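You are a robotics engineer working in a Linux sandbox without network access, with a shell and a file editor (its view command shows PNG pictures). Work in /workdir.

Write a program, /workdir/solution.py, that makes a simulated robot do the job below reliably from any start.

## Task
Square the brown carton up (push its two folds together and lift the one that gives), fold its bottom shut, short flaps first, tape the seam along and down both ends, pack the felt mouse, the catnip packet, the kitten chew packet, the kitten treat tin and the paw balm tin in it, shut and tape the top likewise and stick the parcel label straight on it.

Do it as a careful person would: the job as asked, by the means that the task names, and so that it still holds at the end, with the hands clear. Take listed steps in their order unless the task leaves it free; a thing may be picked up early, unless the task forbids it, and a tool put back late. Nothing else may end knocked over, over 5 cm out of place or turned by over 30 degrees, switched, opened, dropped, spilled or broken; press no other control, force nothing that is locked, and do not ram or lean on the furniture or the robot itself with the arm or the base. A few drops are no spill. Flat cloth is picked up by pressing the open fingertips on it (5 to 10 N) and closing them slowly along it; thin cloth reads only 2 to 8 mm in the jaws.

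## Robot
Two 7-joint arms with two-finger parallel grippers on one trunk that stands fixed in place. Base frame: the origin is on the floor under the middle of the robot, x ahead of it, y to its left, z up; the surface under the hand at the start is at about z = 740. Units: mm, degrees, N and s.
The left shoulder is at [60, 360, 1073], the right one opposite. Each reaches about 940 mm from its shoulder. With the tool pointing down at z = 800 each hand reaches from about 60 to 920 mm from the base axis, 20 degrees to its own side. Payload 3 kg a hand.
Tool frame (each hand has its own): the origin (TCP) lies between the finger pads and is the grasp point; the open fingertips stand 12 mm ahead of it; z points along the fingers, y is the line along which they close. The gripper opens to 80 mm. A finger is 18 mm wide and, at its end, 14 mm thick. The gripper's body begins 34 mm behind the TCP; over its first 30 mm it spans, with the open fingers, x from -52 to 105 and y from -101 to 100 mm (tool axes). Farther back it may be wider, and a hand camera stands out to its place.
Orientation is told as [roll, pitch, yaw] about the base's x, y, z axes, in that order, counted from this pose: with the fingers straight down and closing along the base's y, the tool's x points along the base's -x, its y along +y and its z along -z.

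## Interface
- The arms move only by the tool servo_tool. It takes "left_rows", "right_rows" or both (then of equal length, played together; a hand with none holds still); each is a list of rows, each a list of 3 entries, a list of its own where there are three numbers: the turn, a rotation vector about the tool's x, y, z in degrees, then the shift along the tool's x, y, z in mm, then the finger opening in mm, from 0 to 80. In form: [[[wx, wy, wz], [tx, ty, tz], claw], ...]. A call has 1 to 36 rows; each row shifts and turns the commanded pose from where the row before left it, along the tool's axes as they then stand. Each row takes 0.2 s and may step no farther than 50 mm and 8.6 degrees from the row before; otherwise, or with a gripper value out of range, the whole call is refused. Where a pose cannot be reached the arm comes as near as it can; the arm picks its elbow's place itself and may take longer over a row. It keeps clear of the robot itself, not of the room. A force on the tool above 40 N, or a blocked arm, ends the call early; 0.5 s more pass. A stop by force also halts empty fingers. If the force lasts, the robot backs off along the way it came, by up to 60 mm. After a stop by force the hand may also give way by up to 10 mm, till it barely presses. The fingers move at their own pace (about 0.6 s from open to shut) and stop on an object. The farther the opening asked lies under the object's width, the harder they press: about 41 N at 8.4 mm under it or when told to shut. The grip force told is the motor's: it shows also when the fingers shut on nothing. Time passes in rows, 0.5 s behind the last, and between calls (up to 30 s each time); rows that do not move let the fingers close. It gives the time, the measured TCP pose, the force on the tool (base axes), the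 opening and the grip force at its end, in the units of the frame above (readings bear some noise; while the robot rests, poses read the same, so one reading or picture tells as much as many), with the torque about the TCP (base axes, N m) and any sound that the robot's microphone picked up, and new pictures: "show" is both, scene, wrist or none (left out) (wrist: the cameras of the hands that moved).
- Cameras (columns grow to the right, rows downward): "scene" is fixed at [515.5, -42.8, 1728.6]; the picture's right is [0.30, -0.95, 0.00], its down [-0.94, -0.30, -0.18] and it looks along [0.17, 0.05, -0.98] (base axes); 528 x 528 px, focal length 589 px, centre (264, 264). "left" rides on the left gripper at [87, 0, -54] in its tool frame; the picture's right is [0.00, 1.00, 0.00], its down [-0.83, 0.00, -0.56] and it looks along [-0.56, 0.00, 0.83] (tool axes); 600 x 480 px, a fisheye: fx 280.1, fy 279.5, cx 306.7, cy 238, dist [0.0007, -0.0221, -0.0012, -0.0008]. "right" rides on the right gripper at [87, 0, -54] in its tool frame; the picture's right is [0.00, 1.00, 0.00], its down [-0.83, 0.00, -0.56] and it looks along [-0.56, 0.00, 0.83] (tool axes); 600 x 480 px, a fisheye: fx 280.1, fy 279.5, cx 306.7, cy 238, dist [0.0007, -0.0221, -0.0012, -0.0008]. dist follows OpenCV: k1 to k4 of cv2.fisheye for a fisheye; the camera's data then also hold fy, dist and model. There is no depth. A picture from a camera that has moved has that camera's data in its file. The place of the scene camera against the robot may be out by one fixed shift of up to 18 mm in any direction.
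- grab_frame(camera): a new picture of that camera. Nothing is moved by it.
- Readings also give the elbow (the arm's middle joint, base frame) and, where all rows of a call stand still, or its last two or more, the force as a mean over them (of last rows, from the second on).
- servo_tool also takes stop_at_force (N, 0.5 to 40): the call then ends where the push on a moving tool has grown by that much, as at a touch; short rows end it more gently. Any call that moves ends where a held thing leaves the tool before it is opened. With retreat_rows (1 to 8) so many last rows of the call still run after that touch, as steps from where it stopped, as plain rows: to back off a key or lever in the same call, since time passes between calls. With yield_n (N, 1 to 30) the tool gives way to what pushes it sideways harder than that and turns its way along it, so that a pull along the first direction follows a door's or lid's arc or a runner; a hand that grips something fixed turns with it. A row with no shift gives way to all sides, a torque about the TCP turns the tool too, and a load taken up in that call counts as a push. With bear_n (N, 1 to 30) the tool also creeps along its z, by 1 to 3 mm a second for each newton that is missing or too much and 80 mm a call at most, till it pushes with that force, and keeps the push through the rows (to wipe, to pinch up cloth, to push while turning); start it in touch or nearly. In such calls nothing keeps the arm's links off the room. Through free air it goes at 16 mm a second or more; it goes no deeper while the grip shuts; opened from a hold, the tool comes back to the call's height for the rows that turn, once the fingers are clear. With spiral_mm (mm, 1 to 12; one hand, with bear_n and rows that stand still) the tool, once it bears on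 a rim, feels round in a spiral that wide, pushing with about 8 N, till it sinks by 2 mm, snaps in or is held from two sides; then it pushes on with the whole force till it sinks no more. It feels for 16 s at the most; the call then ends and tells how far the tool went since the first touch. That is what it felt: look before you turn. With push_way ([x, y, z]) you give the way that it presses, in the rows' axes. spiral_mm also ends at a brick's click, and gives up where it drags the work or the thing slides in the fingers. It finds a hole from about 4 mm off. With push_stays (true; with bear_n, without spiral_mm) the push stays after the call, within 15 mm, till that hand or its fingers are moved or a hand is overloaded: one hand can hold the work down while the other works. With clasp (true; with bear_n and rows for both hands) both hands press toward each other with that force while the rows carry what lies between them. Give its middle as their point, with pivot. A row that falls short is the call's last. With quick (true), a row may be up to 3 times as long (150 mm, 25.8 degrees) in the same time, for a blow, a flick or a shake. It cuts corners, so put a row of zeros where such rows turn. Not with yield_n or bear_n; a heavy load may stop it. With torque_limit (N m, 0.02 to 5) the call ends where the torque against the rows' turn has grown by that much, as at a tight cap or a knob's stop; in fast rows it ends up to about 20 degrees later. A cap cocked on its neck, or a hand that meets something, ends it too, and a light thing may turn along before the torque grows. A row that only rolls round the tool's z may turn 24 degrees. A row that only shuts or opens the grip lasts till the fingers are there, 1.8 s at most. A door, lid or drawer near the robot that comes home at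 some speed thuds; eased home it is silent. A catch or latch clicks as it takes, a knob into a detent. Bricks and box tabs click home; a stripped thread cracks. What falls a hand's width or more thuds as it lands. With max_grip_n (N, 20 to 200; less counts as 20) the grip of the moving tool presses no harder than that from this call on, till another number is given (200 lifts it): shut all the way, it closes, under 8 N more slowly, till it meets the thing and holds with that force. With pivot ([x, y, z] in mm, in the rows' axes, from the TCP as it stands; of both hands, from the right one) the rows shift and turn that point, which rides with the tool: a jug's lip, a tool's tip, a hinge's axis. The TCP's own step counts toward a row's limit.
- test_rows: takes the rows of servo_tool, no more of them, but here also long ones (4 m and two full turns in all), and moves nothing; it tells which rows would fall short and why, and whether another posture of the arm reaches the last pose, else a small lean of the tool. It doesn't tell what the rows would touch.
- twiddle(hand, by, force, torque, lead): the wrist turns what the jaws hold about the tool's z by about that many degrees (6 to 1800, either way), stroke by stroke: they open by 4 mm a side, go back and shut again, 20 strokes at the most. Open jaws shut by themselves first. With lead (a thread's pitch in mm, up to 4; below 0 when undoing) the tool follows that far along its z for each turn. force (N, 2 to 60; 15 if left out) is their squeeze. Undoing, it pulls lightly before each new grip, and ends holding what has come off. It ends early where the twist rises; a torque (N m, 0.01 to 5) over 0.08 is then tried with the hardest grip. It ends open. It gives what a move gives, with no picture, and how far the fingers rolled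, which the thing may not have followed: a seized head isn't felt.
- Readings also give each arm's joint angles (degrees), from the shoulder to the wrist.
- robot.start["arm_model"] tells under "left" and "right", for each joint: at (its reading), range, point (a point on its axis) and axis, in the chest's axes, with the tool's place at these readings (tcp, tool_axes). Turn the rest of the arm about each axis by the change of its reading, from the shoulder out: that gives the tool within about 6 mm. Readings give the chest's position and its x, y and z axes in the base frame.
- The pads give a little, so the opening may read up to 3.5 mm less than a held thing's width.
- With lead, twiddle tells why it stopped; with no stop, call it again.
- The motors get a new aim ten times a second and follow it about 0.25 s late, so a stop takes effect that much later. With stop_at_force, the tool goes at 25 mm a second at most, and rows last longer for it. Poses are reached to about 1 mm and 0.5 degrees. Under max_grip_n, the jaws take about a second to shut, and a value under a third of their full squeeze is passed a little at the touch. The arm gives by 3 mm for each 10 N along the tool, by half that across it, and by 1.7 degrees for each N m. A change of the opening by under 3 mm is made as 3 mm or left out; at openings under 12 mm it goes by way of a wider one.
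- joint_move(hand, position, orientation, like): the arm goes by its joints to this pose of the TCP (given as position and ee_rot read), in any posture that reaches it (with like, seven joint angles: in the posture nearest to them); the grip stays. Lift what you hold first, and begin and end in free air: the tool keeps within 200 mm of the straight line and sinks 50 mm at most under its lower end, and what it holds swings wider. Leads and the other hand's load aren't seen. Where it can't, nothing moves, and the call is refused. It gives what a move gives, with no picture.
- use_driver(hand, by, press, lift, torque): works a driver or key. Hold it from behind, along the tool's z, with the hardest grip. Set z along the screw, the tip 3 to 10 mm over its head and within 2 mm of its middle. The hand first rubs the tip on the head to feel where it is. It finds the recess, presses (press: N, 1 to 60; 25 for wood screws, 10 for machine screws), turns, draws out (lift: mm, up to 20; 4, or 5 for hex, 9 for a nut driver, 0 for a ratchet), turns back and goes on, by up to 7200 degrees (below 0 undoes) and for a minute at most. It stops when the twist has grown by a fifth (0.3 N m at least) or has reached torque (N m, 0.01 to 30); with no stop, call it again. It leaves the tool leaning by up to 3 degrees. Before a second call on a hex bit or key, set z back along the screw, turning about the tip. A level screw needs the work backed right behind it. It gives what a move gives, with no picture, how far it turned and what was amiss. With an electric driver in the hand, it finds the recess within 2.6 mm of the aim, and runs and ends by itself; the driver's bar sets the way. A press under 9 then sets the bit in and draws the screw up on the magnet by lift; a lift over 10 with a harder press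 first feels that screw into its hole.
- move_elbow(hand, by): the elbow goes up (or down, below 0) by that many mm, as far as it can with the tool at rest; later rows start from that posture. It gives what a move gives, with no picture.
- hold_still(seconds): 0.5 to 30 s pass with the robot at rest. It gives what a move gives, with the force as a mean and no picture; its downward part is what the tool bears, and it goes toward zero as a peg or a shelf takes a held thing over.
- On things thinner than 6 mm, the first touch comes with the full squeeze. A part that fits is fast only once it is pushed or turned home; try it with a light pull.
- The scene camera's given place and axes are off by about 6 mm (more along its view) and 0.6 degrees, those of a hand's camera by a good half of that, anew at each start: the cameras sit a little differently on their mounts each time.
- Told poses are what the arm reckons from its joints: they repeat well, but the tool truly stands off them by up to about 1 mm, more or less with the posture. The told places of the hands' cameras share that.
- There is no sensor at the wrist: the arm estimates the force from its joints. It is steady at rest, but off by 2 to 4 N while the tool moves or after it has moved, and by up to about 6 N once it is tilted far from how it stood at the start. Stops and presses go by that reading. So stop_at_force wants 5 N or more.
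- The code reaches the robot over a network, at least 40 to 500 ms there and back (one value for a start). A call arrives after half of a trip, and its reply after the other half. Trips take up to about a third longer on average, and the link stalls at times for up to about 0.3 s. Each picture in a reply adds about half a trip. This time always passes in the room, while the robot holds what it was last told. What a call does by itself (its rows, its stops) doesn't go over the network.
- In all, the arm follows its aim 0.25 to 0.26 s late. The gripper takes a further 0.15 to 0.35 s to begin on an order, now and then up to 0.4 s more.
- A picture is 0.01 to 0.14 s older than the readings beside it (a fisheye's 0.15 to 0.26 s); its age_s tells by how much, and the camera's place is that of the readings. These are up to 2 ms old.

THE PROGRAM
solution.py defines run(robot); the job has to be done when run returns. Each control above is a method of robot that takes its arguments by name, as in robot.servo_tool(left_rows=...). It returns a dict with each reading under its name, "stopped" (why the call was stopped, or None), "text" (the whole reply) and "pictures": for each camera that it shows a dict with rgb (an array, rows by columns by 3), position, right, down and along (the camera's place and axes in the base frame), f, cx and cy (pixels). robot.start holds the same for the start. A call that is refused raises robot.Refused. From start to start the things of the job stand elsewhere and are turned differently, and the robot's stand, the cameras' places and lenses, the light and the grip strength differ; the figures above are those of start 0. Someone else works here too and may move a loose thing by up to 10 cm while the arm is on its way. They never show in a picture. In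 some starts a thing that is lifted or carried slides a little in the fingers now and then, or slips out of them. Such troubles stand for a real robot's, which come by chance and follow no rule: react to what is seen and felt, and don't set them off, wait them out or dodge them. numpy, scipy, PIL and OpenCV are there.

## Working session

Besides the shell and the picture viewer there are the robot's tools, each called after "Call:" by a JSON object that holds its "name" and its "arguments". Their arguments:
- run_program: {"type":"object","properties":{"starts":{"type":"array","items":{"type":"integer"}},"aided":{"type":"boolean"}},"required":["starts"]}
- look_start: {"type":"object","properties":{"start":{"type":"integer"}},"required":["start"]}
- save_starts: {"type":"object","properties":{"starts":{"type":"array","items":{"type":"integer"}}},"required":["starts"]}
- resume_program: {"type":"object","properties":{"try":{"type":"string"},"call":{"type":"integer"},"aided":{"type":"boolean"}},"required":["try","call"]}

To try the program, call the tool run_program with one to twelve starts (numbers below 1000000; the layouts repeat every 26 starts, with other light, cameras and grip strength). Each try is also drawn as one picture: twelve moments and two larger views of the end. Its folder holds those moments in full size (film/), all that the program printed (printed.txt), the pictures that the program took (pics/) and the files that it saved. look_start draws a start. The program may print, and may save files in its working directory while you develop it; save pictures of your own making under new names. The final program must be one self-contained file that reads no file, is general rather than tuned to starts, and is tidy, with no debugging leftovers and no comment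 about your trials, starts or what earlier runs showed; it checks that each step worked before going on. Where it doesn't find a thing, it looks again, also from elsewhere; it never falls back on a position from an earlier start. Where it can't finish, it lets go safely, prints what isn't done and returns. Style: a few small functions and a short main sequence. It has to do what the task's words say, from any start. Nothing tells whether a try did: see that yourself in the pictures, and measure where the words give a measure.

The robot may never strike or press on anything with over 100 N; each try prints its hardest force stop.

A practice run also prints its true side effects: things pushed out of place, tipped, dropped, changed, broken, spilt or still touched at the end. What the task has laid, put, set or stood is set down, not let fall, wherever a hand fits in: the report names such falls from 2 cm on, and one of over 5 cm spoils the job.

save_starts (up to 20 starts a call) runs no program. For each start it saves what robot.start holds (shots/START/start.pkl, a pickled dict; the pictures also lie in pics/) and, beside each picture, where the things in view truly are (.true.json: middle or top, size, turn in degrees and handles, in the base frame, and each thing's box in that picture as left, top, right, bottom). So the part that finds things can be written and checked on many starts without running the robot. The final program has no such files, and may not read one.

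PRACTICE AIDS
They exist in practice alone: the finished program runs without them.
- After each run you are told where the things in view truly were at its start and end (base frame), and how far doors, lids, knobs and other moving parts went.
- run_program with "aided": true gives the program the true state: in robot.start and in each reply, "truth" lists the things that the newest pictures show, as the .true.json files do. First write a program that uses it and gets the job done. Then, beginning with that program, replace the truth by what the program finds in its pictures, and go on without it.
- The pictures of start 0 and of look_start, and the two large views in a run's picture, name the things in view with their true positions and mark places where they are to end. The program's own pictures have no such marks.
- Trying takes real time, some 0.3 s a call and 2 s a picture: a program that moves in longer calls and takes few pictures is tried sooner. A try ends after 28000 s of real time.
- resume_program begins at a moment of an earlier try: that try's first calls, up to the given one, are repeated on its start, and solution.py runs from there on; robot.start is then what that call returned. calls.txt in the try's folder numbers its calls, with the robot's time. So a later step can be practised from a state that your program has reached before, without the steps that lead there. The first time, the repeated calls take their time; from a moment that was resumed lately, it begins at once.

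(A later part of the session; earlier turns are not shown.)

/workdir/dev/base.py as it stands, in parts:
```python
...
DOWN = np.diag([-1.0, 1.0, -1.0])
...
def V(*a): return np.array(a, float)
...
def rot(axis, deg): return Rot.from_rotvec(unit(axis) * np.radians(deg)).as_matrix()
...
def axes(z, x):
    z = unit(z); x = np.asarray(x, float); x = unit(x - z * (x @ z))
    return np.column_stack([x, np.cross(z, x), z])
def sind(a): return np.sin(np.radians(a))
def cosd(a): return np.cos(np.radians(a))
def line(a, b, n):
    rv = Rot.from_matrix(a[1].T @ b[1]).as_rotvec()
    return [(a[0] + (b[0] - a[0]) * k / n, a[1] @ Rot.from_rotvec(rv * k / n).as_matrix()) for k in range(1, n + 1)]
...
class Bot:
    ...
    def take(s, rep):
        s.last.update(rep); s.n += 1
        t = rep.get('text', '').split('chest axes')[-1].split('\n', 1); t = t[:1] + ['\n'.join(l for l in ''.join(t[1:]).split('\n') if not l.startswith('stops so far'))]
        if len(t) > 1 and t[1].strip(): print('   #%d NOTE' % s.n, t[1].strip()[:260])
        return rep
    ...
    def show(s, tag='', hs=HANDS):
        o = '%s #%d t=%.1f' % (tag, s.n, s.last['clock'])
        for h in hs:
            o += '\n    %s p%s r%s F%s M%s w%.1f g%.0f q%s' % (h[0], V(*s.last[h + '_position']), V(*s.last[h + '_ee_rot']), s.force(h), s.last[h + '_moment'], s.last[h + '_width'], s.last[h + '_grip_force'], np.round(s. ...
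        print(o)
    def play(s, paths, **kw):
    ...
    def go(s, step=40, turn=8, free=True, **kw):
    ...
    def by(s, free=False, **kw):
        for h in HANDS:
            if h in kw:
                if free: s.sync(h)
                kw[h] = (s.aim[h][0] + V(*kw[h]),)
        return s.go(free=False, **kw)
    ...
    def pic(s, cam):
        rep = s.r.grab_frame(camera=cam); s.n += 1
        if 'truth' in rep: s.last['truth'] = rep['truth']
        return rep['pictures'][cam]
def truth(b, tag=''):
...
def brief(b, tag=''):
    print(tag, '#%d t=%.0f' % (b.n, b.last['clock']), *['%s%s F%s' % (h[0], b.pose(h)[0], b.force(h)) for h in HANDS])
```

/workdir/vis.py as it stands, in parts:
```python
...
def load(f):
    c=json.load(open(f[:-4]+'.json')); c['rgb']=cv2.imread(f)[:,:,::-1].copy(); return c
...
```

```bash
cd /workdir && ls; ls runs; cat runs/016_start104/solution.py | sed -n '/^def run/,$p'; cat runs/016_start104/calls.txt; cat vis.py; cat m.py; cat kin.py; cat k2.py
```

```text
dev
fit1.py
k1.py
k2.py
k3.py
kin.py
m.py
pics
runs
shots
solution.py
start0
tab.py
tab2.py
v
vis.py
003_start0
004_start0
006_start104
007_start104
008_start104
009_start104
010_start104
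011_start104
012_start104
013_start104
014_start104
015_start104
016_start104
017_start104
def run(robot):
    b = Bot(robot); b.claw = {'left': 50, 'right': 50}
    R = axes(X, Y); P = V(553, -116, 914.5)
    b.go(left=((500, 50, 960), rot(Y, 45) @ R, 60)); b.show('', ['left'])
    b.go(left=(P - X * 60, R), show='wrist'); b.show('', ['left'])
    b.go(left=(P, R), step=15)
    b.go(left=(P, R, 0), free=False, max_grip_n=40, show='scene'); b.show('pinch', ['left']); truth(b)
    b.go(right=((660, -400, 1050),), step=30)
    goal = V(595, -30, 0)
    def pose(th, yaw, xy, up):
        return np.r_[xy, T + 241 * sind(th) + 174.5 * cosd(th) + up], rot(Z, yaw) @ rot(Y, th) @ R
    path = [pose(90 * k / 15, 0, P[:2] + (V(650, -40) - P[:2]) * k / 15, min(k * 10, 25)) for k in range(1, 16)]
    b.play({'left': path}, show='scene'); b.show('up', ['left']); truth(b)
    end = pose(90, 90, goal[:2] + V(0, 87), 25)
    b.go(left=end, free=False, turn=7, show='scene'); b.show('yawed', ['left']); truth(b)
    b.by(left=-Z * 25, step=5, show='scene'); b.show('down', ['left']); truth(b)
    b.go(left=(None, None, 40), free=False, show='scene'); truth(b)
    b.by(left=Z * 120, show='scene'); T_ = truth(b)
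    for k, e in T_.items():
        if 'carton' in k: print(k, e.get('centre'), e.get('now'))
    b.pic('left')
1 3.3 s servo_tool
2 5.1 s servo_tool
3 7.1 s servo_tool
4 10.1 s servo_tool
5 13.6 s servo_tool
6 16.3 s servo_tool
7 19.1 s servo_tool
8 21.9 s servo_tool
9 25.0 s servo_tool
10 28.1 s servo_tool
11 31.7 s servo_tool
12 35.0 s servo_tool
13 38.1 s servo_tool
14 40.9 s servo_tool
15 43.8 s servo_tool
16 46.1 s servo_tool
17 48.2 s servo_tool
18 51.7 s servo_tool
19 54.2 s servo_tool
20 56.3 s servo_tool
21 58.7 s servo_tool
22 61.2 s servo_tool
23 65.3 s servo_tool
24 69.1 s servo_tool
25 71.2 s servo_tool
26 73.3 s servo_tool
27 75.1 s servo_tool
28 75.8 s grab_frame
import numpy as np, cv2, json
def load(f):
    c=json.load(open(f[:-4]+'.json')); c['rgb']=cv2.imread(f)[:,:,::-1].copy(); return c
def camR(c):
    M=np.array([c['right'],c['down'],c['along']],float); u,_,vt=np.linalg.svd(M); return u@vt
def project(c,P):
    q=(np.asarray(P,float)-np.array(c['position']))@camR(c).T
    x,y,z=q[...,0],q[...,1],q[...,2]
    if c.get('model')=='fisheye':
        r=np.hypot(x,y)+1e-9; t=np.arctan2(r,z); k=c['dist']
        td=t*(1+k[0]*t**2+k[1]*t**4+k[2]*t**6+k[3]*t**8)
        s=np.where(t<1.5,td/r,1e3)
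        return np.stack([c['cx']+c['f']*x*s,c['cy']+c['fy']*y*s],-1)
    z=np.maximum(z,1e-3)
    return np.stack([c['cx']+c['f']*x/z,c['cy']+c.get('fy',c['f'])*y/z],-1)
def ray(c,uv):
    uv=np.asarray(uv,float); x=(uv[...,0]-c['cx'])/c['f']; y=(uv[...,1]-c['cy'])/c.get('fy',c['f'])
    if c.get('model')=='fisheye':
        td=np.hypot(x,y)+1e-9; t=td.copy(); k=c['dist']
        for _ in range(12): t=td/(1+k[0]*t**2+k[1]*t**4+k[2]*t**6+k[3]*t**8)
        d=np.stack([x/td*np.sin(t),y/td*np.sin(t),np.cos(t)],-1)
    else:
        d=np.stack([x,y,np.ones_like(x)],-1); d/=np.linalg.norm(d,axis=-1,keepdims=True)
    return d@camR(c)
def onz(c,uv,z):
    d=ray(c,uv); p=np.array(c['position']); return p+d*((z-p[2])/d[...,2])[...,None]
def tri(obs):
    A=np.zeros((3,3));b=np.zeros(3)
    for c,uv in obs:
        d=ray(c,uv);M=np.eye(3)-np.outer(d,d);A+=M;b+=M@np.array(c['position'])
    P=np.linalg.solve(A,b); return P,[float(np.linalg.norm(project(c,P)-uv)) for c,uv in obs]
def plane(c,o,eu,ev,w,h,res=1.0):
    """o centre; eu right; ev down"""
    u=(np.arange(int(w/res))+.5)*res-w/2; v=(np.arange(int(h/res))+.5)*res-h/2
    P=np.asarray(o,float)+u[None,:,None]*np.asarray(eu,float)+v[:,None,None]*np.asarray(ev,float)
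    uv=project(c,P).astype(np.float32)
    return cv2.remap(c['rgb'],uv[...,0],uv[...,1],cv2.INTER_CUBIC)
def grid(im,w,h,res,step=10,lab=20):
    im=im.copy()
    for a in np.arange(-int(w/2/step)*step,w/2,step):
        x=int((a+w/2)/res); cv2.line(im,(x,0),(x,8),(255,255,255),1)
        if a%lab==0: cv2.putText(im,'%d'%a,(x-10,20),0,.35,(255,255,0),1)
        for b in np.arange(-int(h/2/step)*step,h/2,step):
            y=int((b+h/2)/res); im[max(y-1,0):y+1,max(x-1,0):x+1]=(0,255,255)
    for b in np.arange(-int(h/2/step)*step,h/2,step):
        y=int((b+h/2)/res)
        if b%lab==0: cv2.putText(im,'%d'%b,(0,y+3),0,.35,(255,255,0),1)
    return im
def save(f,ims,cols=1):
    if not isinstance(ims,list): ims=[ims]
    H=max(i.shape[0] for i in ims);W=max(i.shape[1] for i in ims)
    ims=[cv2.copyMakeBorder(np.ascontiguousarray(i),0,H-i.shape[0],0,W-i.shape[1],0) for i in ims]
    while len(ims)%cols: ims.append(np.zeros_like(ims[0]))
    cv2.imwrite(f,np.vstack([np.hstack(ims[i:i+cols]) for i in range(0,len(ims),cols)])[:,:,::-1])
#!/usr/bin/env python3
# m.py cols scale files...  (file may carry :x0,y0,x1,y1 crop) -> v/a.png
import sys,cv2,numpy as np,os
out='v/a.png'
a=sys.argv[1:]
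if a[0].endswith('.png'): out=a.pop(0)
cols=int(a[0]); sc=float(a[1]); ims=[]
for f in a[2:]:
    crop=None
    if ':' in f: f,c=f.split(':'); crop=list(map(int,c.split(',')))
    im=cv2.imread(f)
    if im is None: print('missing',f); continue
    if crop: im=im[crop[1]:crop[3],crop[0]:crop[2]]
    im=cv2.resize(im,None,fx=sc,fy=sc,interpolation=cv2.INTER_AREA if sc<1 else cv2.INTER_CUBIC)
    cv2.putText(im,os.path.basename(f)[:-4],(4,14),0,0.45,(0,0,0),3);cv2.putText(im,os.path.basename(f)[:-4],(4,14),0,0.45,(0,255,255),1)
    ims.append(im)
H=max(i.shape[0] for i in ims);W=max(i.shape[1] for i in ims)
ims=[cv2.copyMakeBorder(i,0,H-i.shape[0],0,W-i.shape[1],0) for i in ims]
while len(ims)%cols: ims.append(np.zeros_like(ims[0]))
cv2.imwrite(out,np.vstack([np.hstack(ims[i:i+cols]) for i in range(0,len(ims),cols)]))
import numpy as np, pickle
from scipy.spatial.transform import Rotation as Rot
AM=pickle.load(open('/workdir/shots/0/start.pkl','rb'))['arm_model']
CH=np.array([0,0,1073.])
def skew(a): return np.array([[0,-a[2],a[1]],[a[2],0,-a[0]],[-a[1],a[0],0]])
class Arm:
    def __init__(s,h):
        m=AM[h]; s.at=np.array(m['at']); s.rng=np.array(m['range']); s.pt=np.array(m['point'])+CH; s.ax=np.array(m['axis']); s.ax/=np.linalg.norm(s.ax,axis=1)[:,None]
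        s.tcp=np.array(m['tcp'])+CH; u,_,vt=np.linalg.svd(np.array(m['tool_axes']).T); s.R=u@vt; s.K=[skew(a) for a in s.ax]; s.K2=[k@k for k in s.K]
    def fk(s,q):
        R=np.eye(3);t=np.zeros(3);P=[];A=[]
        for i,d in enumerate(np.radians(q-s.at)):
            P.append(R@s.pt[i]+t);A.append(R@s.ax[i])
            E=np.eye(3)+np.sin(d)*s.K[i]+(1-np.cos(d))*s.K2[i]
            t=t+R@(s.pt[i]-E@s.pt[i]);R=R@E
        return R@s.tcp+t,R@s.R,np.array(P),np.array(A)
    def ik(s,p,R,q0,it=60,centre=0.0):
        q=np.array(q0,float); mid=s.rng.mean(1); half=(s.rng[:,1]-s.rng[:,0])/2
        for k in range(it):
            a,B,P,A=s.fk(q); e=np.r_[(p-a)/300,Rot.from_matrix(R@B.T).as_rotvec()]
            if np.linalg.norm(e)<2e-4 and (centre==0 or k>it-10): break
            J=np.vstack([np.cross(A,a-P).T/300,A.T]); Ji=J.T@np.linalg.inv(J@J.T+1e-4*np.eye(6))
            dq=Ji@e
            if centre and k<it-10: dq+=(np.eye(7)-Ji@J)@(-centre*((q-mid)/half)**5)
            dq=np.degrees(dq); dq*=min(1,15/(np.abs(dq).max()+1e-9)); q=np.clip(q+dq,s.rng[:,0],s.rng[:,1])
        a,B,P,A=s.fk(q)
        return q,np.linalg.norm(p-a)+300*Rot.from_matrix(R@B.T).magnitude()
    def margin(s,q): return min((q-s.rng[:,0]).min(),(s.rng[:,1]-q).min())
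ARM={h:Arm(h) for h in ('left','right')}
if __name__=='__main__':
    print(ARM['left'].fk(np.array([11.2, 46.9, 11.5, 100.0, -14.8, 34.7, -58.5]))[:2]); print(ARM['right'].fk(np.array([3.2, 38.7, 0.7, 112.5, -1.1, 28.5, -85.3]))[:2])
from kin import *
exec(open('dev/base.py').read())
rng=np.random.default_rng(0)
def sols(h,p,R,n=40):
    A=ARM[h]; out=[]
    for i in range(n):
        q,e=A.ik(p,R,rng.uniform(A.rng[:,0],A.rng[:,1]),80,0.3)
        if e<1: out.append((A.margin(q),q))
    out.sort(key=lambda t:-t[0]); return out
def follow(h,path,q):
    A=ARM[h]; m=99; em=0
    for p,R in path:
        q,e=A.ik(p,R,q,20,0.1); m=min(m,A.margin(q)); em=max(em,e)
    return q,m,em
if __name__=='__main__':
    print(ARM['left'].rng.T)
    for h in HANDS:
      for cam in (Y,-Y):
        a=(V(550,-115,915),axes(X,cam))
        S=sols(h,*a)
        for m,q in S[:2]:
            print(h,cam,round(m),q.round(),ARM[h].fk(q)[2][3].round())
            for yaw in (90,-90):
                mid=(V(700,-100,1050),rot(Y,90)@a[1]); end=(V(650,-100+87*np.sign(yaw),985),rot(Z,yaw)@mid[1])
                q2,m2,e2=follow(h,line(a,mid,12)+line(mid,end,12),q); print('    ',yaw,q2.round(),round(m2),round(e2,1))
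```

View /workdir/start0/pics/000_scene.png

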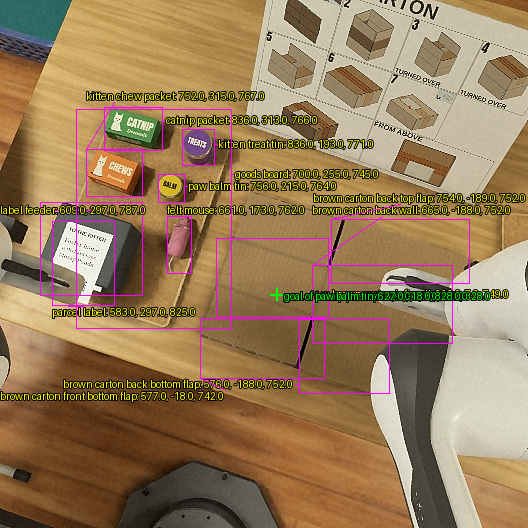

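```bash
cd /workdir && python3 -c "
import json
d=json.load(open('shots/104/pics/000_scene.true.json'))
for e in (d if isinstance(d,list) else d.get('things',d)): print(e)
" ; ls shots/104/pics; ls runs/017_start104 runs/017_start104/pics; cat runs/017_start104/printed.txt
```

```text
{'name': 'brown carton', 'centre': [666.0, -18.0, 742.0], 'size': [220.0, 91.0, 4.0], 'yaw': -90.0, 'tilt': 0, 'foot_top_z': [740.0, 743.0], 'box': [212, 274, 323, 347]}
{'name': 'felt mouse', 'centre': [661.0, 173.0, 762.0], 'size': [85.0, 28.0, 25.0], 'yaw': 0.0, 'tilt': 0, 'foot_top_z': [749.0, 774.0], 'box': [172, 336, 217, 380]}
{'name': 'brown carton inside', 'top': [627.0, -18.0, 828.0], 'size': [208.0, 158.0], 'yaw': -90.0}
{'name': 'catnip packet', 'centre': [836.0, 313.0, 766.0], 'size': [84.0, 44.0, 32.0], 'yaw': -88.0, 'tilt': 0, 'foot_top_z': [750.0, 782.0], 'box': [25, 318, 89, 377]}
{'name': 'kitten chew packet', 'centre': [752.0, 315.0, 767.0], 'size': [74.0, 50.0, 34.0], 'yaw': -93.0, 'tilt': 0, 'foot_top_z': [750.0, 784.0], 'box': [59, 357, 121, 415]}
{'name': 'kitten treat tin', 'centre': [836.0, 193.0, 771.0], 'size': [50.0, 50.0, 42.0], 'yaw': -90.0, 'tilt': 0, 'foot_top_z': [750.0, 792.0], 'box': [95, 277, 131, 312]}
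{'name': 'paw balm tin', 'centre': [756.0, 215.0, 764.0], 'size': [42.0, 42.0, 28.0], 'yaw': -90.0, 'tilt': 0, 'foot_top_z': [750.0, 778.0], 'box': [122, 325, 151, 353]}
{'name': 'parcel label', 'centre': [583.0, 297.0, 825.0], 'size': [76.0, 114.0, 0.0], 'yaw': -90.0, 'tilt': 0, 'foot_top_z': [824.0, 826.0], 'box': [120, 408, 214, 489]}
{'name': 'label feeder', 'centre': [609.0, 297.0, 787.0], 'size': [120.0, 118.0, 75.0], 'yaw': -90.0, 'tilt': 0, 'foot_top_z': [750.0, 825.0], 'box': [97, 385, 212, 501]}
{'name': 'goods board', 'centre': [700.0, 255.0, 745.0], 'size': [220.0, 340.0, 10.0], 'yaw': -90.0, 'tilt': 0, 'foot_top_z': [740.0, 750.0], 'box': [25, 268, 266, 466]}
{'name': 'brown carton back bottom flap', 'centre': [576.0, -188.0, 752.0], 'handles': [[541.0, -223.0, 752.0]], 'moves': 'turns', 'axis': [-0.01, -1.0, 0.0], 'pivot': [620.0, -188.0, 752.0], 'now': 0.0, 'shut_open': [90.0, 0.0], 'box': [324, 191, 438, 308]}
{'name': 'brown carton front bottom flap', 'centre': [577.0, -18.0, 742.0], 'handles': [[543.0, 18.0, 742.0]], 'moves': 'turns', 'axis': [0.01, 1.0, 0.0], 'pivot': [621.0, -18.0, 742.0], 'now': 0.0, 'shut_open': [90.0, 0.0], 'box': [283, 274, 368, 382]}
{'name': 'brown carton left bottom flap', 'centre': [581.0, 7.0, 749.0], 'handles': [[546.0, -20.0, 750.0]], 'moves': 'turns', 'axis': [-0.01, -1.0, 0.03], 'pivot': [625.0, 7.0, 749.0], 'now': 0.0, 'shut_open': [90.0, 0.0], 'box': [251, 274, 358, 380]}
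{'name': 'brown carton back wall', 'centre': [665.0, -188.0, 752.0], 'moves': 'turns', 'axis': [-1.0, 0.01, 0.0], 'pivot': [665.0, -298.0, 750.0], 'now': 178.0, 'shut_open': [90.0, 0.0], 'box': [283, 157, 408, 274]}
{'name': 'brown carton left wall', 'centre': [666.0, 7.0, 749.0], 'moves': 'turns', 'axis': [-1.0, 0.01, 0.0], 'pivot': [666.0, -78.0, 750.0], 'now': 2.0, 'shut_open': [90.0, 0.0], 'box': [213, 240, 321, 344]}
{'name': 'tea towel', 'centre': [450.0, 702.0, 882.0], 'corners': [[616.0, 584.0, 880.0], [614.0, 812.0, 881.0], [283.0, 815.0, 880.0], [288.0, 584.0, 880.0]], 'top_z': 896.0, 'own_corners': [[283.0, 815.0, 880.0], [285.0, 811.0, 882.0], [292.0, 812.0, 883.0], [296.0, 812.0, 886.0]], 'lies_open': 0.27}
000_left.json
000_left.png
000_left.true.json
000_right.json
000_right.png
000_right.true.json
000_scene.json
000_scene.png
000_scene.true.json
runs/017_start104:
calls.txt
film
film.png
pics
printed.txt
solution.py

runs/017_start104/pics:
042_left.json
042_left.png
049_left.json
049_left.png
051_left.json
051_left.png
054_left.json
054_left.png
056_left.json
056_left.png
060_left.json
060_left.png
   #3 NOTE stopped in row 6 (left hand): the force on the tool changed by as much as was asked; the commanded pose now lies on the row's line, as far along as the tool got
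touch #3 t=83 l[ 460.5  -49.6 1011.4] F[-0.5 -0.5  2.4] r[ 658.5 -399.7 1049.4] F[-0.6  0.1  0.7]
d -1.6911099154688145
th10 #4 t=85 l[ 474.4  -51.1 1010.4] F[-3.6 -0.4  1.9] r[ 658.4 -399.8 1049.5] F[-1.1  0.1  0.6]
 TRUE BBF:-0 BW:99 C[568, -114, 871] y0 t90 FBF:0 FTF:0 LBF:8 LTF:0 LW:81 RBF:0
     {'LW': [469, -28, 871], 'BW': [594, 58, 871]}
th20 #6 t=88 l[ 489.9  -54.5 1008.7] F[-6.1 -0.2  6.7] r[ 658.4 -399.8 1049.5] F[-0.1 -0.4  2.3]
 TRUE BBF:-0 BW:101 C[572, -114, 871] y0 t90 FBF:-1 FTF:0 LBF:15 LTF:0 LW:79 RBF:0
     {'LW': [476, -29, 871], 'BW': [604, 56, 871]}
th35 #8 t=90 l[ 512.7  -58.4 1000.2] F[-3.3 -0.2  9.9] r[ 658.3 -399.7 1049.5] F[-1.7  0.4  1.8]
 TRUE BBF:-0 BW:101 C[572, -114, 871] y0 t90 FBF:-4 FTF:0 LBF:30 LTF:0 LW:79 RBF:0 RW:79
     {'LW': [476, -29, 871], 'BW': [604, 57, 871], 'RW': [700, -28, 871]}
th58 #10 t=93 l[538.3 -61.6 974.7] F[-2.2 -1.3  6.4] r[ 658.5 -399.7 1049.5] F[0.4 0.7 1.1]
 TRUE BBF:-0 BW:94 C[569, -126, 872] y-7 t90 FBF:-2 FTF:-0 LBF:57 LTF:0 LW:86 RBF:0 RW:86
     {'LW': [474, -26, 871], 'BW': [602, 45, 872], 'RW': [696, -55, 873]}
 TRUE BBF:-0 BW:94 C[570, -126, 871] y-7 t90 FBF:-2 G[740, -451, 779] y16 t0 LBF:28 LW:86 RBF:0 RW:86
     {'LW': [476, -27, 871], 'BW': [603, 44, 871], 'RW': [698, -55, 871]}
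```

```bash
cd /workdir && cat > dev/e1.py <<'EOF'
def carton(b, cam='left'):
    b.pic(cam); T_ = truth(b)
    print('    ', {''.join(w[0] for w in k.split()[2:]).upper(): [int(v) for v in e['centre']] for k, e in T_.items() if 'wall' in k})
    return T_
def about(pose, H, axis, deg):
    Q = rot(axis, deg); return H + Q @ (pose[0] - H), Q @ pose[1]
def run(robot):
    b = Bot(robot); b.claw = {'left': 0, 'right': 0}
    b.go(right=((600, -260, 1120), axes(-Z, Y)))
    b.by(left=-Z * 4, step=2); b.show('pressed', ['left'])
    P0 = b.aim['left']; H = V(595, 55.5, 916.5 - 4)
    a = 0
    for t in (10, 20, 40, 60):
        b.play({'left': [about(P0, H, -X, a + (t - a) * k / 5) for k in range(1, 6)]}); a = t
        b.take(robot.hold_still(seconds=0.5)); b.show('out%d' % t, ['left']); T_ = carton(b, 'right')
    def roll(mid, n, th1, r1=88):
        H = np.r_[mid, 912.5] + n * 1.8; s = np.cross(Z, n); s = s * np.sign(s[1])
        def pose(th, d):
            u = Z * cosd(th) + n * sind(th); w = n * cosd(th) - Z * sind(th)
            tilt = np.interp(th, [0, 40], [15, 0])
            R = axes(-Z * cosd(tilt) + n * sind(tilt), s)
            return H + u * 88 - w * 3.6 + Z * d - R[:, 2] * 12 - s * 10, R
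        b.go(right=pose(0, 40) + (0,))
        b.go(right=pose(0, 3), step=15)
        d = -2
        b.go(right=pose(0, d), step=2)
        a = 0
        for t in th1:
            b.play({'right': [pose(a + (t - a) * k / 6, d) for k in range(1, 7)]}); b.take(robot.hold_still(seconds=0.5)); brief(b, 'th%d' % t); carton(b, 'right'); a = t
        b.by(right=Z * 110, step=10); carton(b, 'right')
    n = V(cosd(-9), sind(-9), 0)
    roll(V(470, -28), n, [20, 50, 88])
    roll(V(693, -28), -n, [20, 50, 88])
    b.go(right=((581, -38, 1030), axes(-Z, Y), 80))
    for z in (0, -20, -35, -48):
        b.go(right=((581, -38, 916 + 12 + z),), step=10); b.take(robot.hold_still(seconds=0.5)); brief(b, 'both %d' % z); carton(b, 'right')
        b.go(right=((581, -38, 1010),), step=15); carton(b, 'right')
    b.take(robot.hold_still(seconds=10)); carton(b, 'right')
EOF
cat dev/base.py dev/sq.py dev/e1.py > solution.py
```

```text
(no output)
```

Call:
{"name": "resume_program", "arguments": {"try": "016_start104", "call": 25, "aided": true}}

```text
start 104: the program ran to its end; ended at 186 s after 65 calls; force stops 1, the hardest at 45 N; side effects: gift back bottom is still touched; picture: runs/018_start104/film.png
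truly, at the start (base frame, mm): brown carton middle [666.0, -18.0, 742.0], turned -90.0 degrees; felt mouse middle [661.0, 173.0, 762.0], turned 0.0 degrees; brown carton inside top [627.0, -18.0, 828.0], turned -90.0 degrees; catnip packet middle [836.0, 313.0, 766.0], turned -88.0 degrees; kitten chew packet middle [752.0, 315.0, 767.0], turned -93.0 degrees; kitten treat tin middle [836.0, 193.0, 771.0], turned -90.0 degrees; paw balm tin middle [756.0, 215.0, 764.0], turned -90.0 degrees; parcel label middle [583.0, 297.0, 825.0], turned -90.0 degrees; label feeder middle [609.0, 297.0, 787.0], turned -90.0 degrees; goods board middle [700.0, 255.0, 745.0], turned -90.0 degrees; brown carton back bottom flap middle [576.0, -188.0, 752.0], turned to 0.0 degrees (shut 90.0, open 0.0); brown carton front bottom flap middle [577.0, -18.0, 742.0], turned to 0.0 degrees (shut 90.0, open 0.0); brown carton left bottom flap middle [581.0, 7.0, 749.0], turned to 0.0 degrees (shut 90.0, open 0.0); brown carton back wall middle [665.0, -188.0, 752.0], turned to 178.0 degrees (shut 90.0, open 0.0); brown carton left wall middle [666.0, 7.0, 749.0], turned to 2.0 degrees (shut 90.0, open 0.0); tea towel middle [450.0, 702.0, 882.0], its own corners [[283.0, 815.0, 880.0], [285.0, 811.0, 882.0], [292.0, 812.0, 883.0], [296.0, 812.0, 886.0]], 27% lying open
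truly, at the end (base frame, mm): brown carton middle [610.0, -115.0, 887.0], turned 4.0 degrees; felt mouse middle [661.0, 173.0, 762.0], turned 0.0 degrees; brown carton inside top [603.0, -25.0, 919.0], turned 4.0 degrees; catnip packet middle [836.0, 313.0, 766.0], turned -88.0 degrees; kitten chew packet middle [752.0, 315.0, 767.0], turned -93.0 degrees; kitten treat tin middle [836.0, 193.0, 771.0], turned -90.0 degrees; paw balm tin middle [756.0, 215.0, 764.0], turned -90.0 degrees; brown carton back bottom flap middle [600.0, 100.0, 938.0], turned to -56.1 degrees (shut 90.0, open 0.0); brown carton front bottom flap middle [609.0, -108.0, 976.0], turned to -1.5 degrees (shut 90.0, open 0.0); brown carton back wall middle [603.0, 58.0, 871.0], turned to 92.3 degrees (shut 90.0, open 0.0); brown carton left bottom flap middle [538.0, -32.0, 918.0], turned to 93.2 degrees (shut 90.0, open 0.0); brown carton right bottom flap middle [685.0, -15.0, 949.0], turned to 49.3 degrees (shut 90.0, open 0.0); brown carton left wall middle [495.0, -37.0, 879.0], turned to 87.7 degrees (shut 90.0, open 0.0); brown carton back top flap middle [604.0, 50.0, 783.0], turned to 0.0 degrees (shut 90.0, open 0.0); brown carton right wall middle [718.0, -20.0, 880.0], turned to 87.7 degrees (shut 90.0, open 0.0); brown carton front top flap middle [611.0, -123.0, 799.0], turned to -0.1 degrees (shut 90.0, open 0.0)
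truly, parts that move: brown carton back bottom flap turns from 90 (shut) to 0 (open) degrees: 0 at the start, -64.9 to 0.1 on the way, -56.1 at the end; brown carton front bottom flap turns from 90 (shut) to 0 (open) degrees: 0 at the start, -6.2 to 0.1 on the way, -1.5 at the end; brown carton left bottom flap turns from 90 (shut) to 0 (open) degrees: 0 at the start, 0 to 157.5 on the way, 93.2 at the end; brown carton back wall turns from 90 (shut) to 0 (open) degrees: 178 at the start, 87.7 to 178 on the way, 92.3 at the end; brown carton left wall turns from 90 (shut) to 0 (open) degrees: 2 at the start, 2 to 92.3 on the way, 87.7 at the end; brown carton right wall turns from 90 (shut) to 0 (open) degrees: 87.2 at the start, 78.3 to 92.3 on the way, 87.7 at the end; brown carton left top flap turns from 90 (shut) to 0 (open) degrees: 0 at the start, 0 to 0 on the way, 0 at the end; brown carton right bottom flap turns from 90 (shut) to 0 (open) degrees: -0 at the start, -0.9 to 87.2 on the way, 49.3 at the end
F:-63 BTF:6 BW:98 C[569, -112, 872] y-1 t90 FBF:-5 LBF:46 LW:82 RBF:45 RW:82
     {'BW': [595, 60, 871], 'RW': [694, -29, 871], 'LW': [470, -23, 872]}
th88 #39 t=136 l[595.3 118.  946.9] F[-3.2  2.  10.3] r[604.4 -24.6 938.6] F[ 1.6 -1.9 16.1]
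 TRUE BBF:-63 BTF:5 BW:96 C[573, -113, 871] y-1 t90 FBF:-4 LBF:47 LW:83 RBF:80 RW:84
     {'BW': [595, 59, 871], 'RW': [696, -29, 871], 'LW': [472, -24, 871]}
 TRUE BBF:-60 BTF:-2 BW:95 C[577, -117, 881] y-1 t93 FBF:-2 LBF:47 LW:85 RBF:44 RW:85
     {'BW': [595, 55, 871], 'RW': [698, -33, 876], 'LW': [474, -28, 876]}
   #44 NOTE stopped in row 10 (right hand): the force on the tool passed its limit at 45 N (the readings are from after the stop); the commanded pose is now the measured one
both 0 #45 t=146 l[596.6 118.4 948.5] F[ 0.3 -1.7  2.5] r[583.2 -36.8 968.5] F[-1.4  1.9  1. ]
 TRUE BBF:-59 BTF:2 BW:92 C[588, -115, 878] y-1 t92 FBF:-2 LBF:63 LW:88 RBF:41 RW:88
     {'BW': [596, 59, 871], 'LW': [481, -26, 875], 'RW': [704, -30, 875]}
 TRUE BBF:-58 BTF:-0 BW:93 C[585, -115, 882] y-1 t93 FBF:-2 LBF:47 LW:87 RBF:41 RW:87
     {'BW': [596, 58, 871], 'LW': [479, -26, 877], 'RW': [703, -31, 877]}
both -20 #50 t=153 l[597.2 120.6 948.9] F[2.8 1.8 3.8] r[579.1 -36.6 917.8] F[-8.8 -1.1 20.2]
 TRUE BBF:-60 BW:88 C[609, -110, 871] y1 t90 FBF:-2 FTF:-0 LBF:111 LW:92 RBF:62 RW:92
     {'BW': [599, 63, 870], 'LW': [493, -26, 871], 'RW': [716, -21, 871]}
 TRUE BBF:-56 BTF:-0 BW:93 C[594, -115, 886] y1 t95 FBF:-2 LBF:61 LW:87 RBF:44 RW:87
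     {'BW': [600, 58, 871], 'LW': [485, -30, 879], 'RW': [709, -27, 879]}
both -35 #55 t=161 l[598.  122.3 948.8] F[3.6 3.3 2.8] r[579.4 -39.3 894.9] F[-7.4 -6.9  9.5]
 TRUE BBF:-60 BW:88 C[624, -107, 871] y4 t90 FBF:-1 FTF:-0 LBF:146 LTF:0 LW:92 RBF:79
     {'LW': [502, -30, 871], 'BW': [604, 65, 870]}
 TRUE BBF:-56 BTF:0 BW:92 C[607, -115, 887] y4 t95 FBF:-1 LBF:84 LW:88 RBF:45 RW:88
     {'BW': [603, 58, 872], 'LW': [493, -36, 879], 'RW': [717, -21, 880]}
both -48 #60 t=170 l[598.  120.9 948.6] F[0.  0.8 4. ] r[579.3 -37.9 882.4] F[-5.5 -2.8  7.8]
 TRUE BBF:-60 BW:88 C[627, -108, 871] y5 t90 FBF:-2 FTF:-0 LBF:157 LTF:0 LW:92 RBF:87
     {'LW': [504, -33, 871], 'BW': [605, 64, 870]}
 TRUE BBF:-56 BTF:0 BW:92 C[611, -115, 887] y5 t95 FBF:-2 LBF:93 LW:88 RBF:49 RW:88
     {'BW': [604, 58, 871], 'LW': [496, -37, 879], 'RW': [719, -19, 879]}
 TRUE BBF:-56 BTF:0 BW:92 C[610, -115, 887] y4 t95 FBF:-2 LBF:93 LW:88 RBF:49 RW:88
     {'BW': [603, 58, 871], 'LW': [495, -37, 879], 'RW': [718, -20, 880]}
```

```bash
cd /workdir && head -c 4200 runs/018_start104/printed.txt
```

```text
pressed #2 t=79.2
    l p[595.6  56.9 983.5] r[-0.2 -0.4 -0.1] F[-3.1 -1.7 12.3] M[0.15, -0.13, 0.34] w3.4 g21 q[ 69.  22. -43. 110.  18.  55.  18.]
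out10 #4 t=82.5
    l p[595.3  69.3 982.3] r[-10.   -0.4   0. ] F[-3.5 -1.9 12.9] M[0.33, -0.17, 0.01] w3.4 g21 q[ 64.  18. -40. 115.  27.  50.   9.]
 TRUE BBF:-8 BTF:-2 BW:101 C[564, -113, 876] y0 t91 FBF:0 LBF:0 LW:79 RBF:-0 RTF:-0 RW:79
     {'BW': [597, 57, 871], 'RW': [692, -28, 874], 'LW': [469, -27, 874]}
out20 #7 t=86.6
    l p[595.9  82.3 979.4] r[-19.9  -0.4   0.1] F[-3.5  0.4 13. ] M[0.33, -0.05, 0.01] w3.4 g21 q[ 59.  15. -37. 118.  38.  47.  -2.]
 TRUE BBF:-14 BTF:-7 BW:101 C[565, -113, 886] y0 t95 FBF:0 LBF:0 LW:79 RBF:-0 RTF:-0 RW:79
     {'BW': [597, 57, 871], 'RW': [693, -28, 879], 'LW': [469, -28, 879]}
out40 #10 t=90.5
    l p[596.  103.1 966.7] r[-40.3  -0.3   0.2] F[-1.2  0.2 13. ] M[-0.02, 0.0, 0.01] w3.4 g21 q[ 48.  15. -31. 122.  65.  52. -27.]
 TRUE BBF:-36 BTF:-9 BW:101 C[565, -114, 887] y0 t95 FBF:0 LBF:0 LW:79 RBF:-0 RTF:-0 RW:79
     {'BW': [597, 56, 871], 'RW': [693, -30, 879], 'LW': [469, -29, 879]}
out60 #13 t=94.5
    l p[596.  117.1 947.8] r[-60.5  -0.1   0.5] F[-0.8 -0.2 12.7] M[0.05, -0.16, 0.04] w3.4 g21 q[ 40.  20. -31. 123.  85.  69. -46.]
 TRUE BBF:-58 BTF:-8 BW:101 C[565, -115, 885] y0 t95 FBF:0 LBF:0 LW:79 RBF:-0 RTF:-0 RW:79
     {'BW': [597, 55, 871], 'RW': [693, -30, 878], 'LW': [469, -30, 878]}
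th20 #19 t=104 l[596.1 117.3 947.5] F[0.6 1.5 9.8] r[ 495.4  -41.4 1009. ] F[-2.8 -1.9  9. ]
 TRUE BBF:-63 BTF:2 BW:95 C[583, -115, 871] y0 t90 FBF:0 LBF:14 LW:85 RBF:-0 RW:85
     {'BW': [597, 59, 871], 'LW': [478, -28, 871], 'RW': [702, -28, 871]}
th50 #22 t=108 l[596.  116.5 947.1] F[-0.4  0.   9.3] r[536.8 -47.9 984.9] F[3.3 1.3 9.6]
 TRUE BBF:-63 BTF:1 BW:96 C[578, -115, 871] y0 t90 FBF:-4 LBF:47 LW:84 RBF:-0 RW:84
     {'BW': [597, 57, 871], 'LW': [476, -29, 871], 'RW': [700, -29, 871]}
th88 #25 t=112 l[593.5 112.4 945.6] F[-3.7 -5.8  5.6] r[558.2 -48.8 933.8] F[ 4.6  6.3 12.8]
 TRUE BBF:-65 BW:92 C[577, -120, 871] y-3 t90 FBF:-2 FTF:2 LBF:86 LW:88 RBF:-0 RW:88
     {'BW': [592, 53, 871], 'LW': [473, -28, 871], 'RW': [696, -39, 871]}
 TRUE BBF:-61 BTF:-2 BW:93 C[580, -117, 879] y-2 t92 FBF:-2 LBF:47 LW:87 RBF:-0 RW:87
     {'BW': [594, 56, 871], 'LW': [475, -27, 875], 'RW': [699, -35, 875]}
th20 #33 t=127 l[594.8 118.3 946.9] F[-4.   4.  10.7] r[ 665.2  -35.6 1010.4] F[ 0.3 -4.4  6.8]
 TRUE BBF:-62 BTF:4 BW:99 C[564, -112, 873] y-2 t91 FBF:-6 LBF:47 LW:81 RBF:12 RW:81
     {'BW': [594, 59, 871], 'RW': [691, -30, 872], 'LW': [467, -23, 872]}
th50 #36 t=131 l[595.  118.5 947.2] F[-4.1  3.  12. ] r[624.9 -29.2 986.1] F[-6.1 -2.9  6.5]
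 TRUE BBF:-63 BTF:6 BW:98 C[569, -112, 872] y-1 t90 FBF:-5 LBF:46 LW:82 RBF:45 RW:82
     {'BW': [595, 60, 871], 'RW': [694, -29, 871], 'LW': [470, -23, 872]}
th88 #39 t=136 l[595.3 118.  946.9] F[-3.2  2.  10.3] r[604.4 -24.6 938.6] F[ 1.6 -1.9 16.1]
 TRUE BBF:-63 BTF:5 BW:96 C[573, -113, 871] y-1 t90 FBF:-4 LBF:47 LW:83 RBF:80 RW:84
     {'BW': [595, 59, 871], 'RW': [696, -29, 871], 'LW': [472, -24, 871]}
 TRUE BBF:-60 BTF:-2 BW:95 C[577, -117, 881] y-1 t93 FBF:-2 LBF:47 LW:85 RBF:44 RW:85
     {'BW': [595, 55, 871], 'RW': [698, -33, 876], 'LW': [474, -28, 876]}
   #44 NOTE stopped in row 10 (right hand): the force on the tool passed its limit at 45 N (the readings are from after the stop); the commanded pose is now the measured one
both 0 #45 t=146 l[596.6 118.4 948.5] F[ 0.3 -1.7  2.5] r[583.2 -36.8 968.5] F[-1.4  1.9  1. ]
 TRUE BBF:-59 BTF:2 BW:92 C[588, -115, 878] y-1 t92 FBF:-2 LBF:63 LW:88 RBF:41 RW:88
     {'BW': [596, 59, 871], 'LW': [481, -26, 875], 'RW': [704, -30, 875]}
 TRUE BBF:-58 BTF:-0 BW:93 C[585, -115, 882] y-1 t93 FBF:-2 LBF:47 LW:87 RBF:41 RW:87
     {'BW': [596, 58, 871], 'LW': [479, -26, 877], 'RW': [703, -31, 877]}
both -20 #50 t=153 l[597.2 120.6 948.9] F[2.8 1.8 3.8] r[579.1 -36.6 917.8] F[-8.8 -1.1 20.2]
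 TRUE BBF:-60 BW:88 C[609, -110, 871] y1 t90 FBF:-2 FTF:-0 LBF:111 LW:92 RBF:62 RW:92
     {'BW': [599, 63, 870], 'LW': [493, -26, 871], 'RW': [716, -21, 871]}
 TRUE BBF:-56 BTF:-0 BW:93 C[594, -115, 886] y1 t95 FBF:-2 LBF:61 LW:87 RBF:44 RW:87
     {'BW': [600, 58, 871], 'LW': [
```

View /workdir/runs/018_start104/film.png

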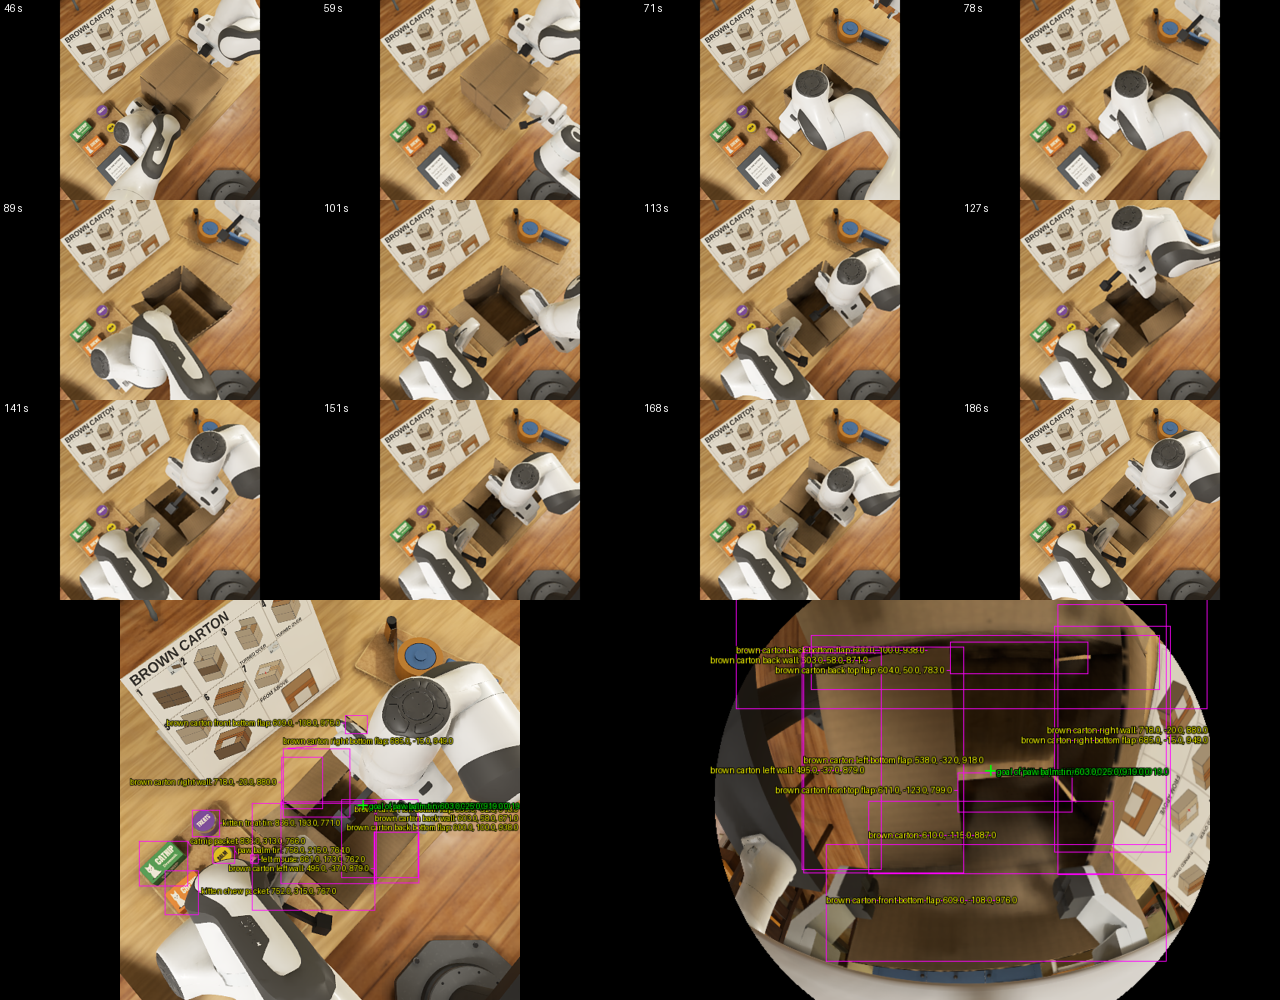

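```bash
cd /workdir
cat > dev/fl.py <<'EOF'
FLAP, HALF_W, HALF_L = 86.5, 86.8, 111.8
def about(pose, H, axis, deg):
    Q = rot(axis, deg); return (H + Q @ (pose[0] - H), Q @ pose[1]) + tuple(pose[2:])
def see(b, cam, z):
    """-> centre at long hinge height, frame"""
    b.pic(cam); t = truth(b)
    W = {k: V(*e['centre']) for k, e in t.items() if k.endswith('wall')}
    c = t['brown carton']; phi = [e['now'] if 'back' not in k else 180 - e['now'] for k, e in t.items() if k.endswith('wall')]
    F = rot(Z, (c['yaw'] + 90) % 180 - 90); ctr = V(*c['centre'])
    if 'brown carton back wall' in W: ctr = (ctr + W['brown carton back wall']) / 2
    elif len(W) == 2: ctr = sum(W.values()) / 2
    else: print('   !! poor view'); return None
    print('    box', ctr, c['yaw'], phi[:1])
    return np.r_[ctr[:2], z], F
def arc(H, n, th, r=FLAP):
    u = Z * cosd(th) + n * sind(th)
    return H + u * r + 1.8 * (Z * sind(th) - n * cosd(th))
def splay(b, hinge, F, by=55):
    b.by(left=-Z * 4, step=2)
    P0 = b.aim['left']; H = hinge - Z * 4
    out = list(np.linspace(0, by, 12)[1:]) + list(np.linspace(by, 0.6 * (by - 7), 5)[1:])
    b.play({'left': [about(P0, H, -F[:, 0], a) for a in out]}); brief(b, 'splayed')
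    b.by(left=Z * 4, step=2)
    p, R = b.aim['left']
    b.play({'left': [(p, R, 30)] * 3 + line((p, R), (p - R[:, 2] * 70, R), 3)})
def fold_short(b, box, end, top=97):
    c, F = box; ex, ey = F[:, 0], F[:, 1]; R = axes(-Z, ey); n = -end * ex
    H = c - n * HALF_L - Z * 4 + ey * 4
    def pose(th, press): return arc(H, n, th, FLAP - press) + Z * 12 - n * 3, R
    b.go(left=pose(0, -35) + (0,))
    path = [pose(0, p) for p in (-20, -8, -2, 1, 3, 5)]
    path += [pose(th, np.interp(th, [0, 14, 30, 50], [5, 4.5, 2, 0.5])) for th in (3, 6, 10, 15, 21, 28, 36, 45, 55, 65, 75, 85, top)]
    path += [pose(th, 0) for th in (85, 70, 55)] + [(pose(45, 0)[0] + Z * h, R) for h in (5, 35, 65)]
    b.play({'left': path}); brief(b, 'short')
def shut(b, box, z):
    for end in (-1, 1):
        fold_short(b, box, end); box = see(b, 'left', z) or box
    c, F = box; ex, ey = F[:, 0], F[:, 1]; R = axes(-Z, ey)
    hold = c + ey * 14 + Z * (12 - 2.2)
    def push(th, tilt):
        Q = axes(-Z * cosd(tilt) + ey * sind(tilt), -ey)
        return arc(c - ey * HALF_W + ex * 70, ey, th, 60) - Q[:, 2] * 12 + Z * 3, Q
    b.go(left=(hold + Z * 80, R, 80), right=(push(0, 60)[0] - ey * 30 + Z * 20, push(0, 60)[1], 0))
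    b.play({'left': [(hold + Z * h, R) for h in np.linspace(80, 0, 11)[1:]]}); brief(b, 'hold'); see(b, 'right', z)
    b.go(right=(push(0, 60)[0] - ey * 8, push(0, 60)[1]), step=15)
    b.play({'right': [push(th, 60) for th in np.linspace(0, 30, 7)]}); brief(b, 'N30'); see(b, 'right', z); b.show()
    b.by(left=Z * 130, step=20); see(b, 'left', z)
    b.play({'right': [push(th, np.interp(th, [30, 90], [60, 35])) for th in np.linspace(30, 90, 11)[1:]], 'left': line(b.aim['left'], (c + V(-65, 100, 150), DOWN), 12)}); brief(b, 'N90'); 
    b.by(right=-Z * 2, step=2); brief(b, 'N90'); box = see(b, 'left', z) or box
    c, F = box; ex, ey = F[:, 0], F[:, 1]; R = axes(-Z, -ex)
    H = c + ey * HALF_W - ex * 65
    def pose(th):
        p = arc(H, -ey, th, 62) if th > 0 else H + Z * 62 + ey * (1.8 - FLAP * sind(th))
        return p - ey * 25 + Z * 12, R
    b.go(left=(pose(-45)[0] + Z * 45, R, 50))
    b.go(left=pose(-45), step=15)
    b.play({'left': [pose(th) for th in np.linspace(-45, 90, 19)[1:]]}); brief(b, 'S90')
    b.by(left=-Z * 4, step=2); brief(b, 'S90'); see(b, 'left', z)
    b.by(right=Z * 40 - ey * 20, step=20); b.by(right=Z * 100 - ey * 150); see(b, 'right', z); b.show()
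EOF
cat > dev/e1.py <<'EOF'
def run(robot):
    b = Bot(robot); b.claw = {'left': 0, 'right': 0}
    b.go(right=((600, -330, 1100), axes(-Z, -Y)))
    splay(b, V(595, 56.5, 916.5), np.eye(3))
    b.go(left=((520, -20, 1100), axes(-Z, Y), 0))
    box = see(b, 'left', 916.5)
    shut(b, box, 916.5)
EOF
cat dev/base.py dev/sq.py dev/fl.py dev/e1.py > solution.py
```

```text
(no output)
```

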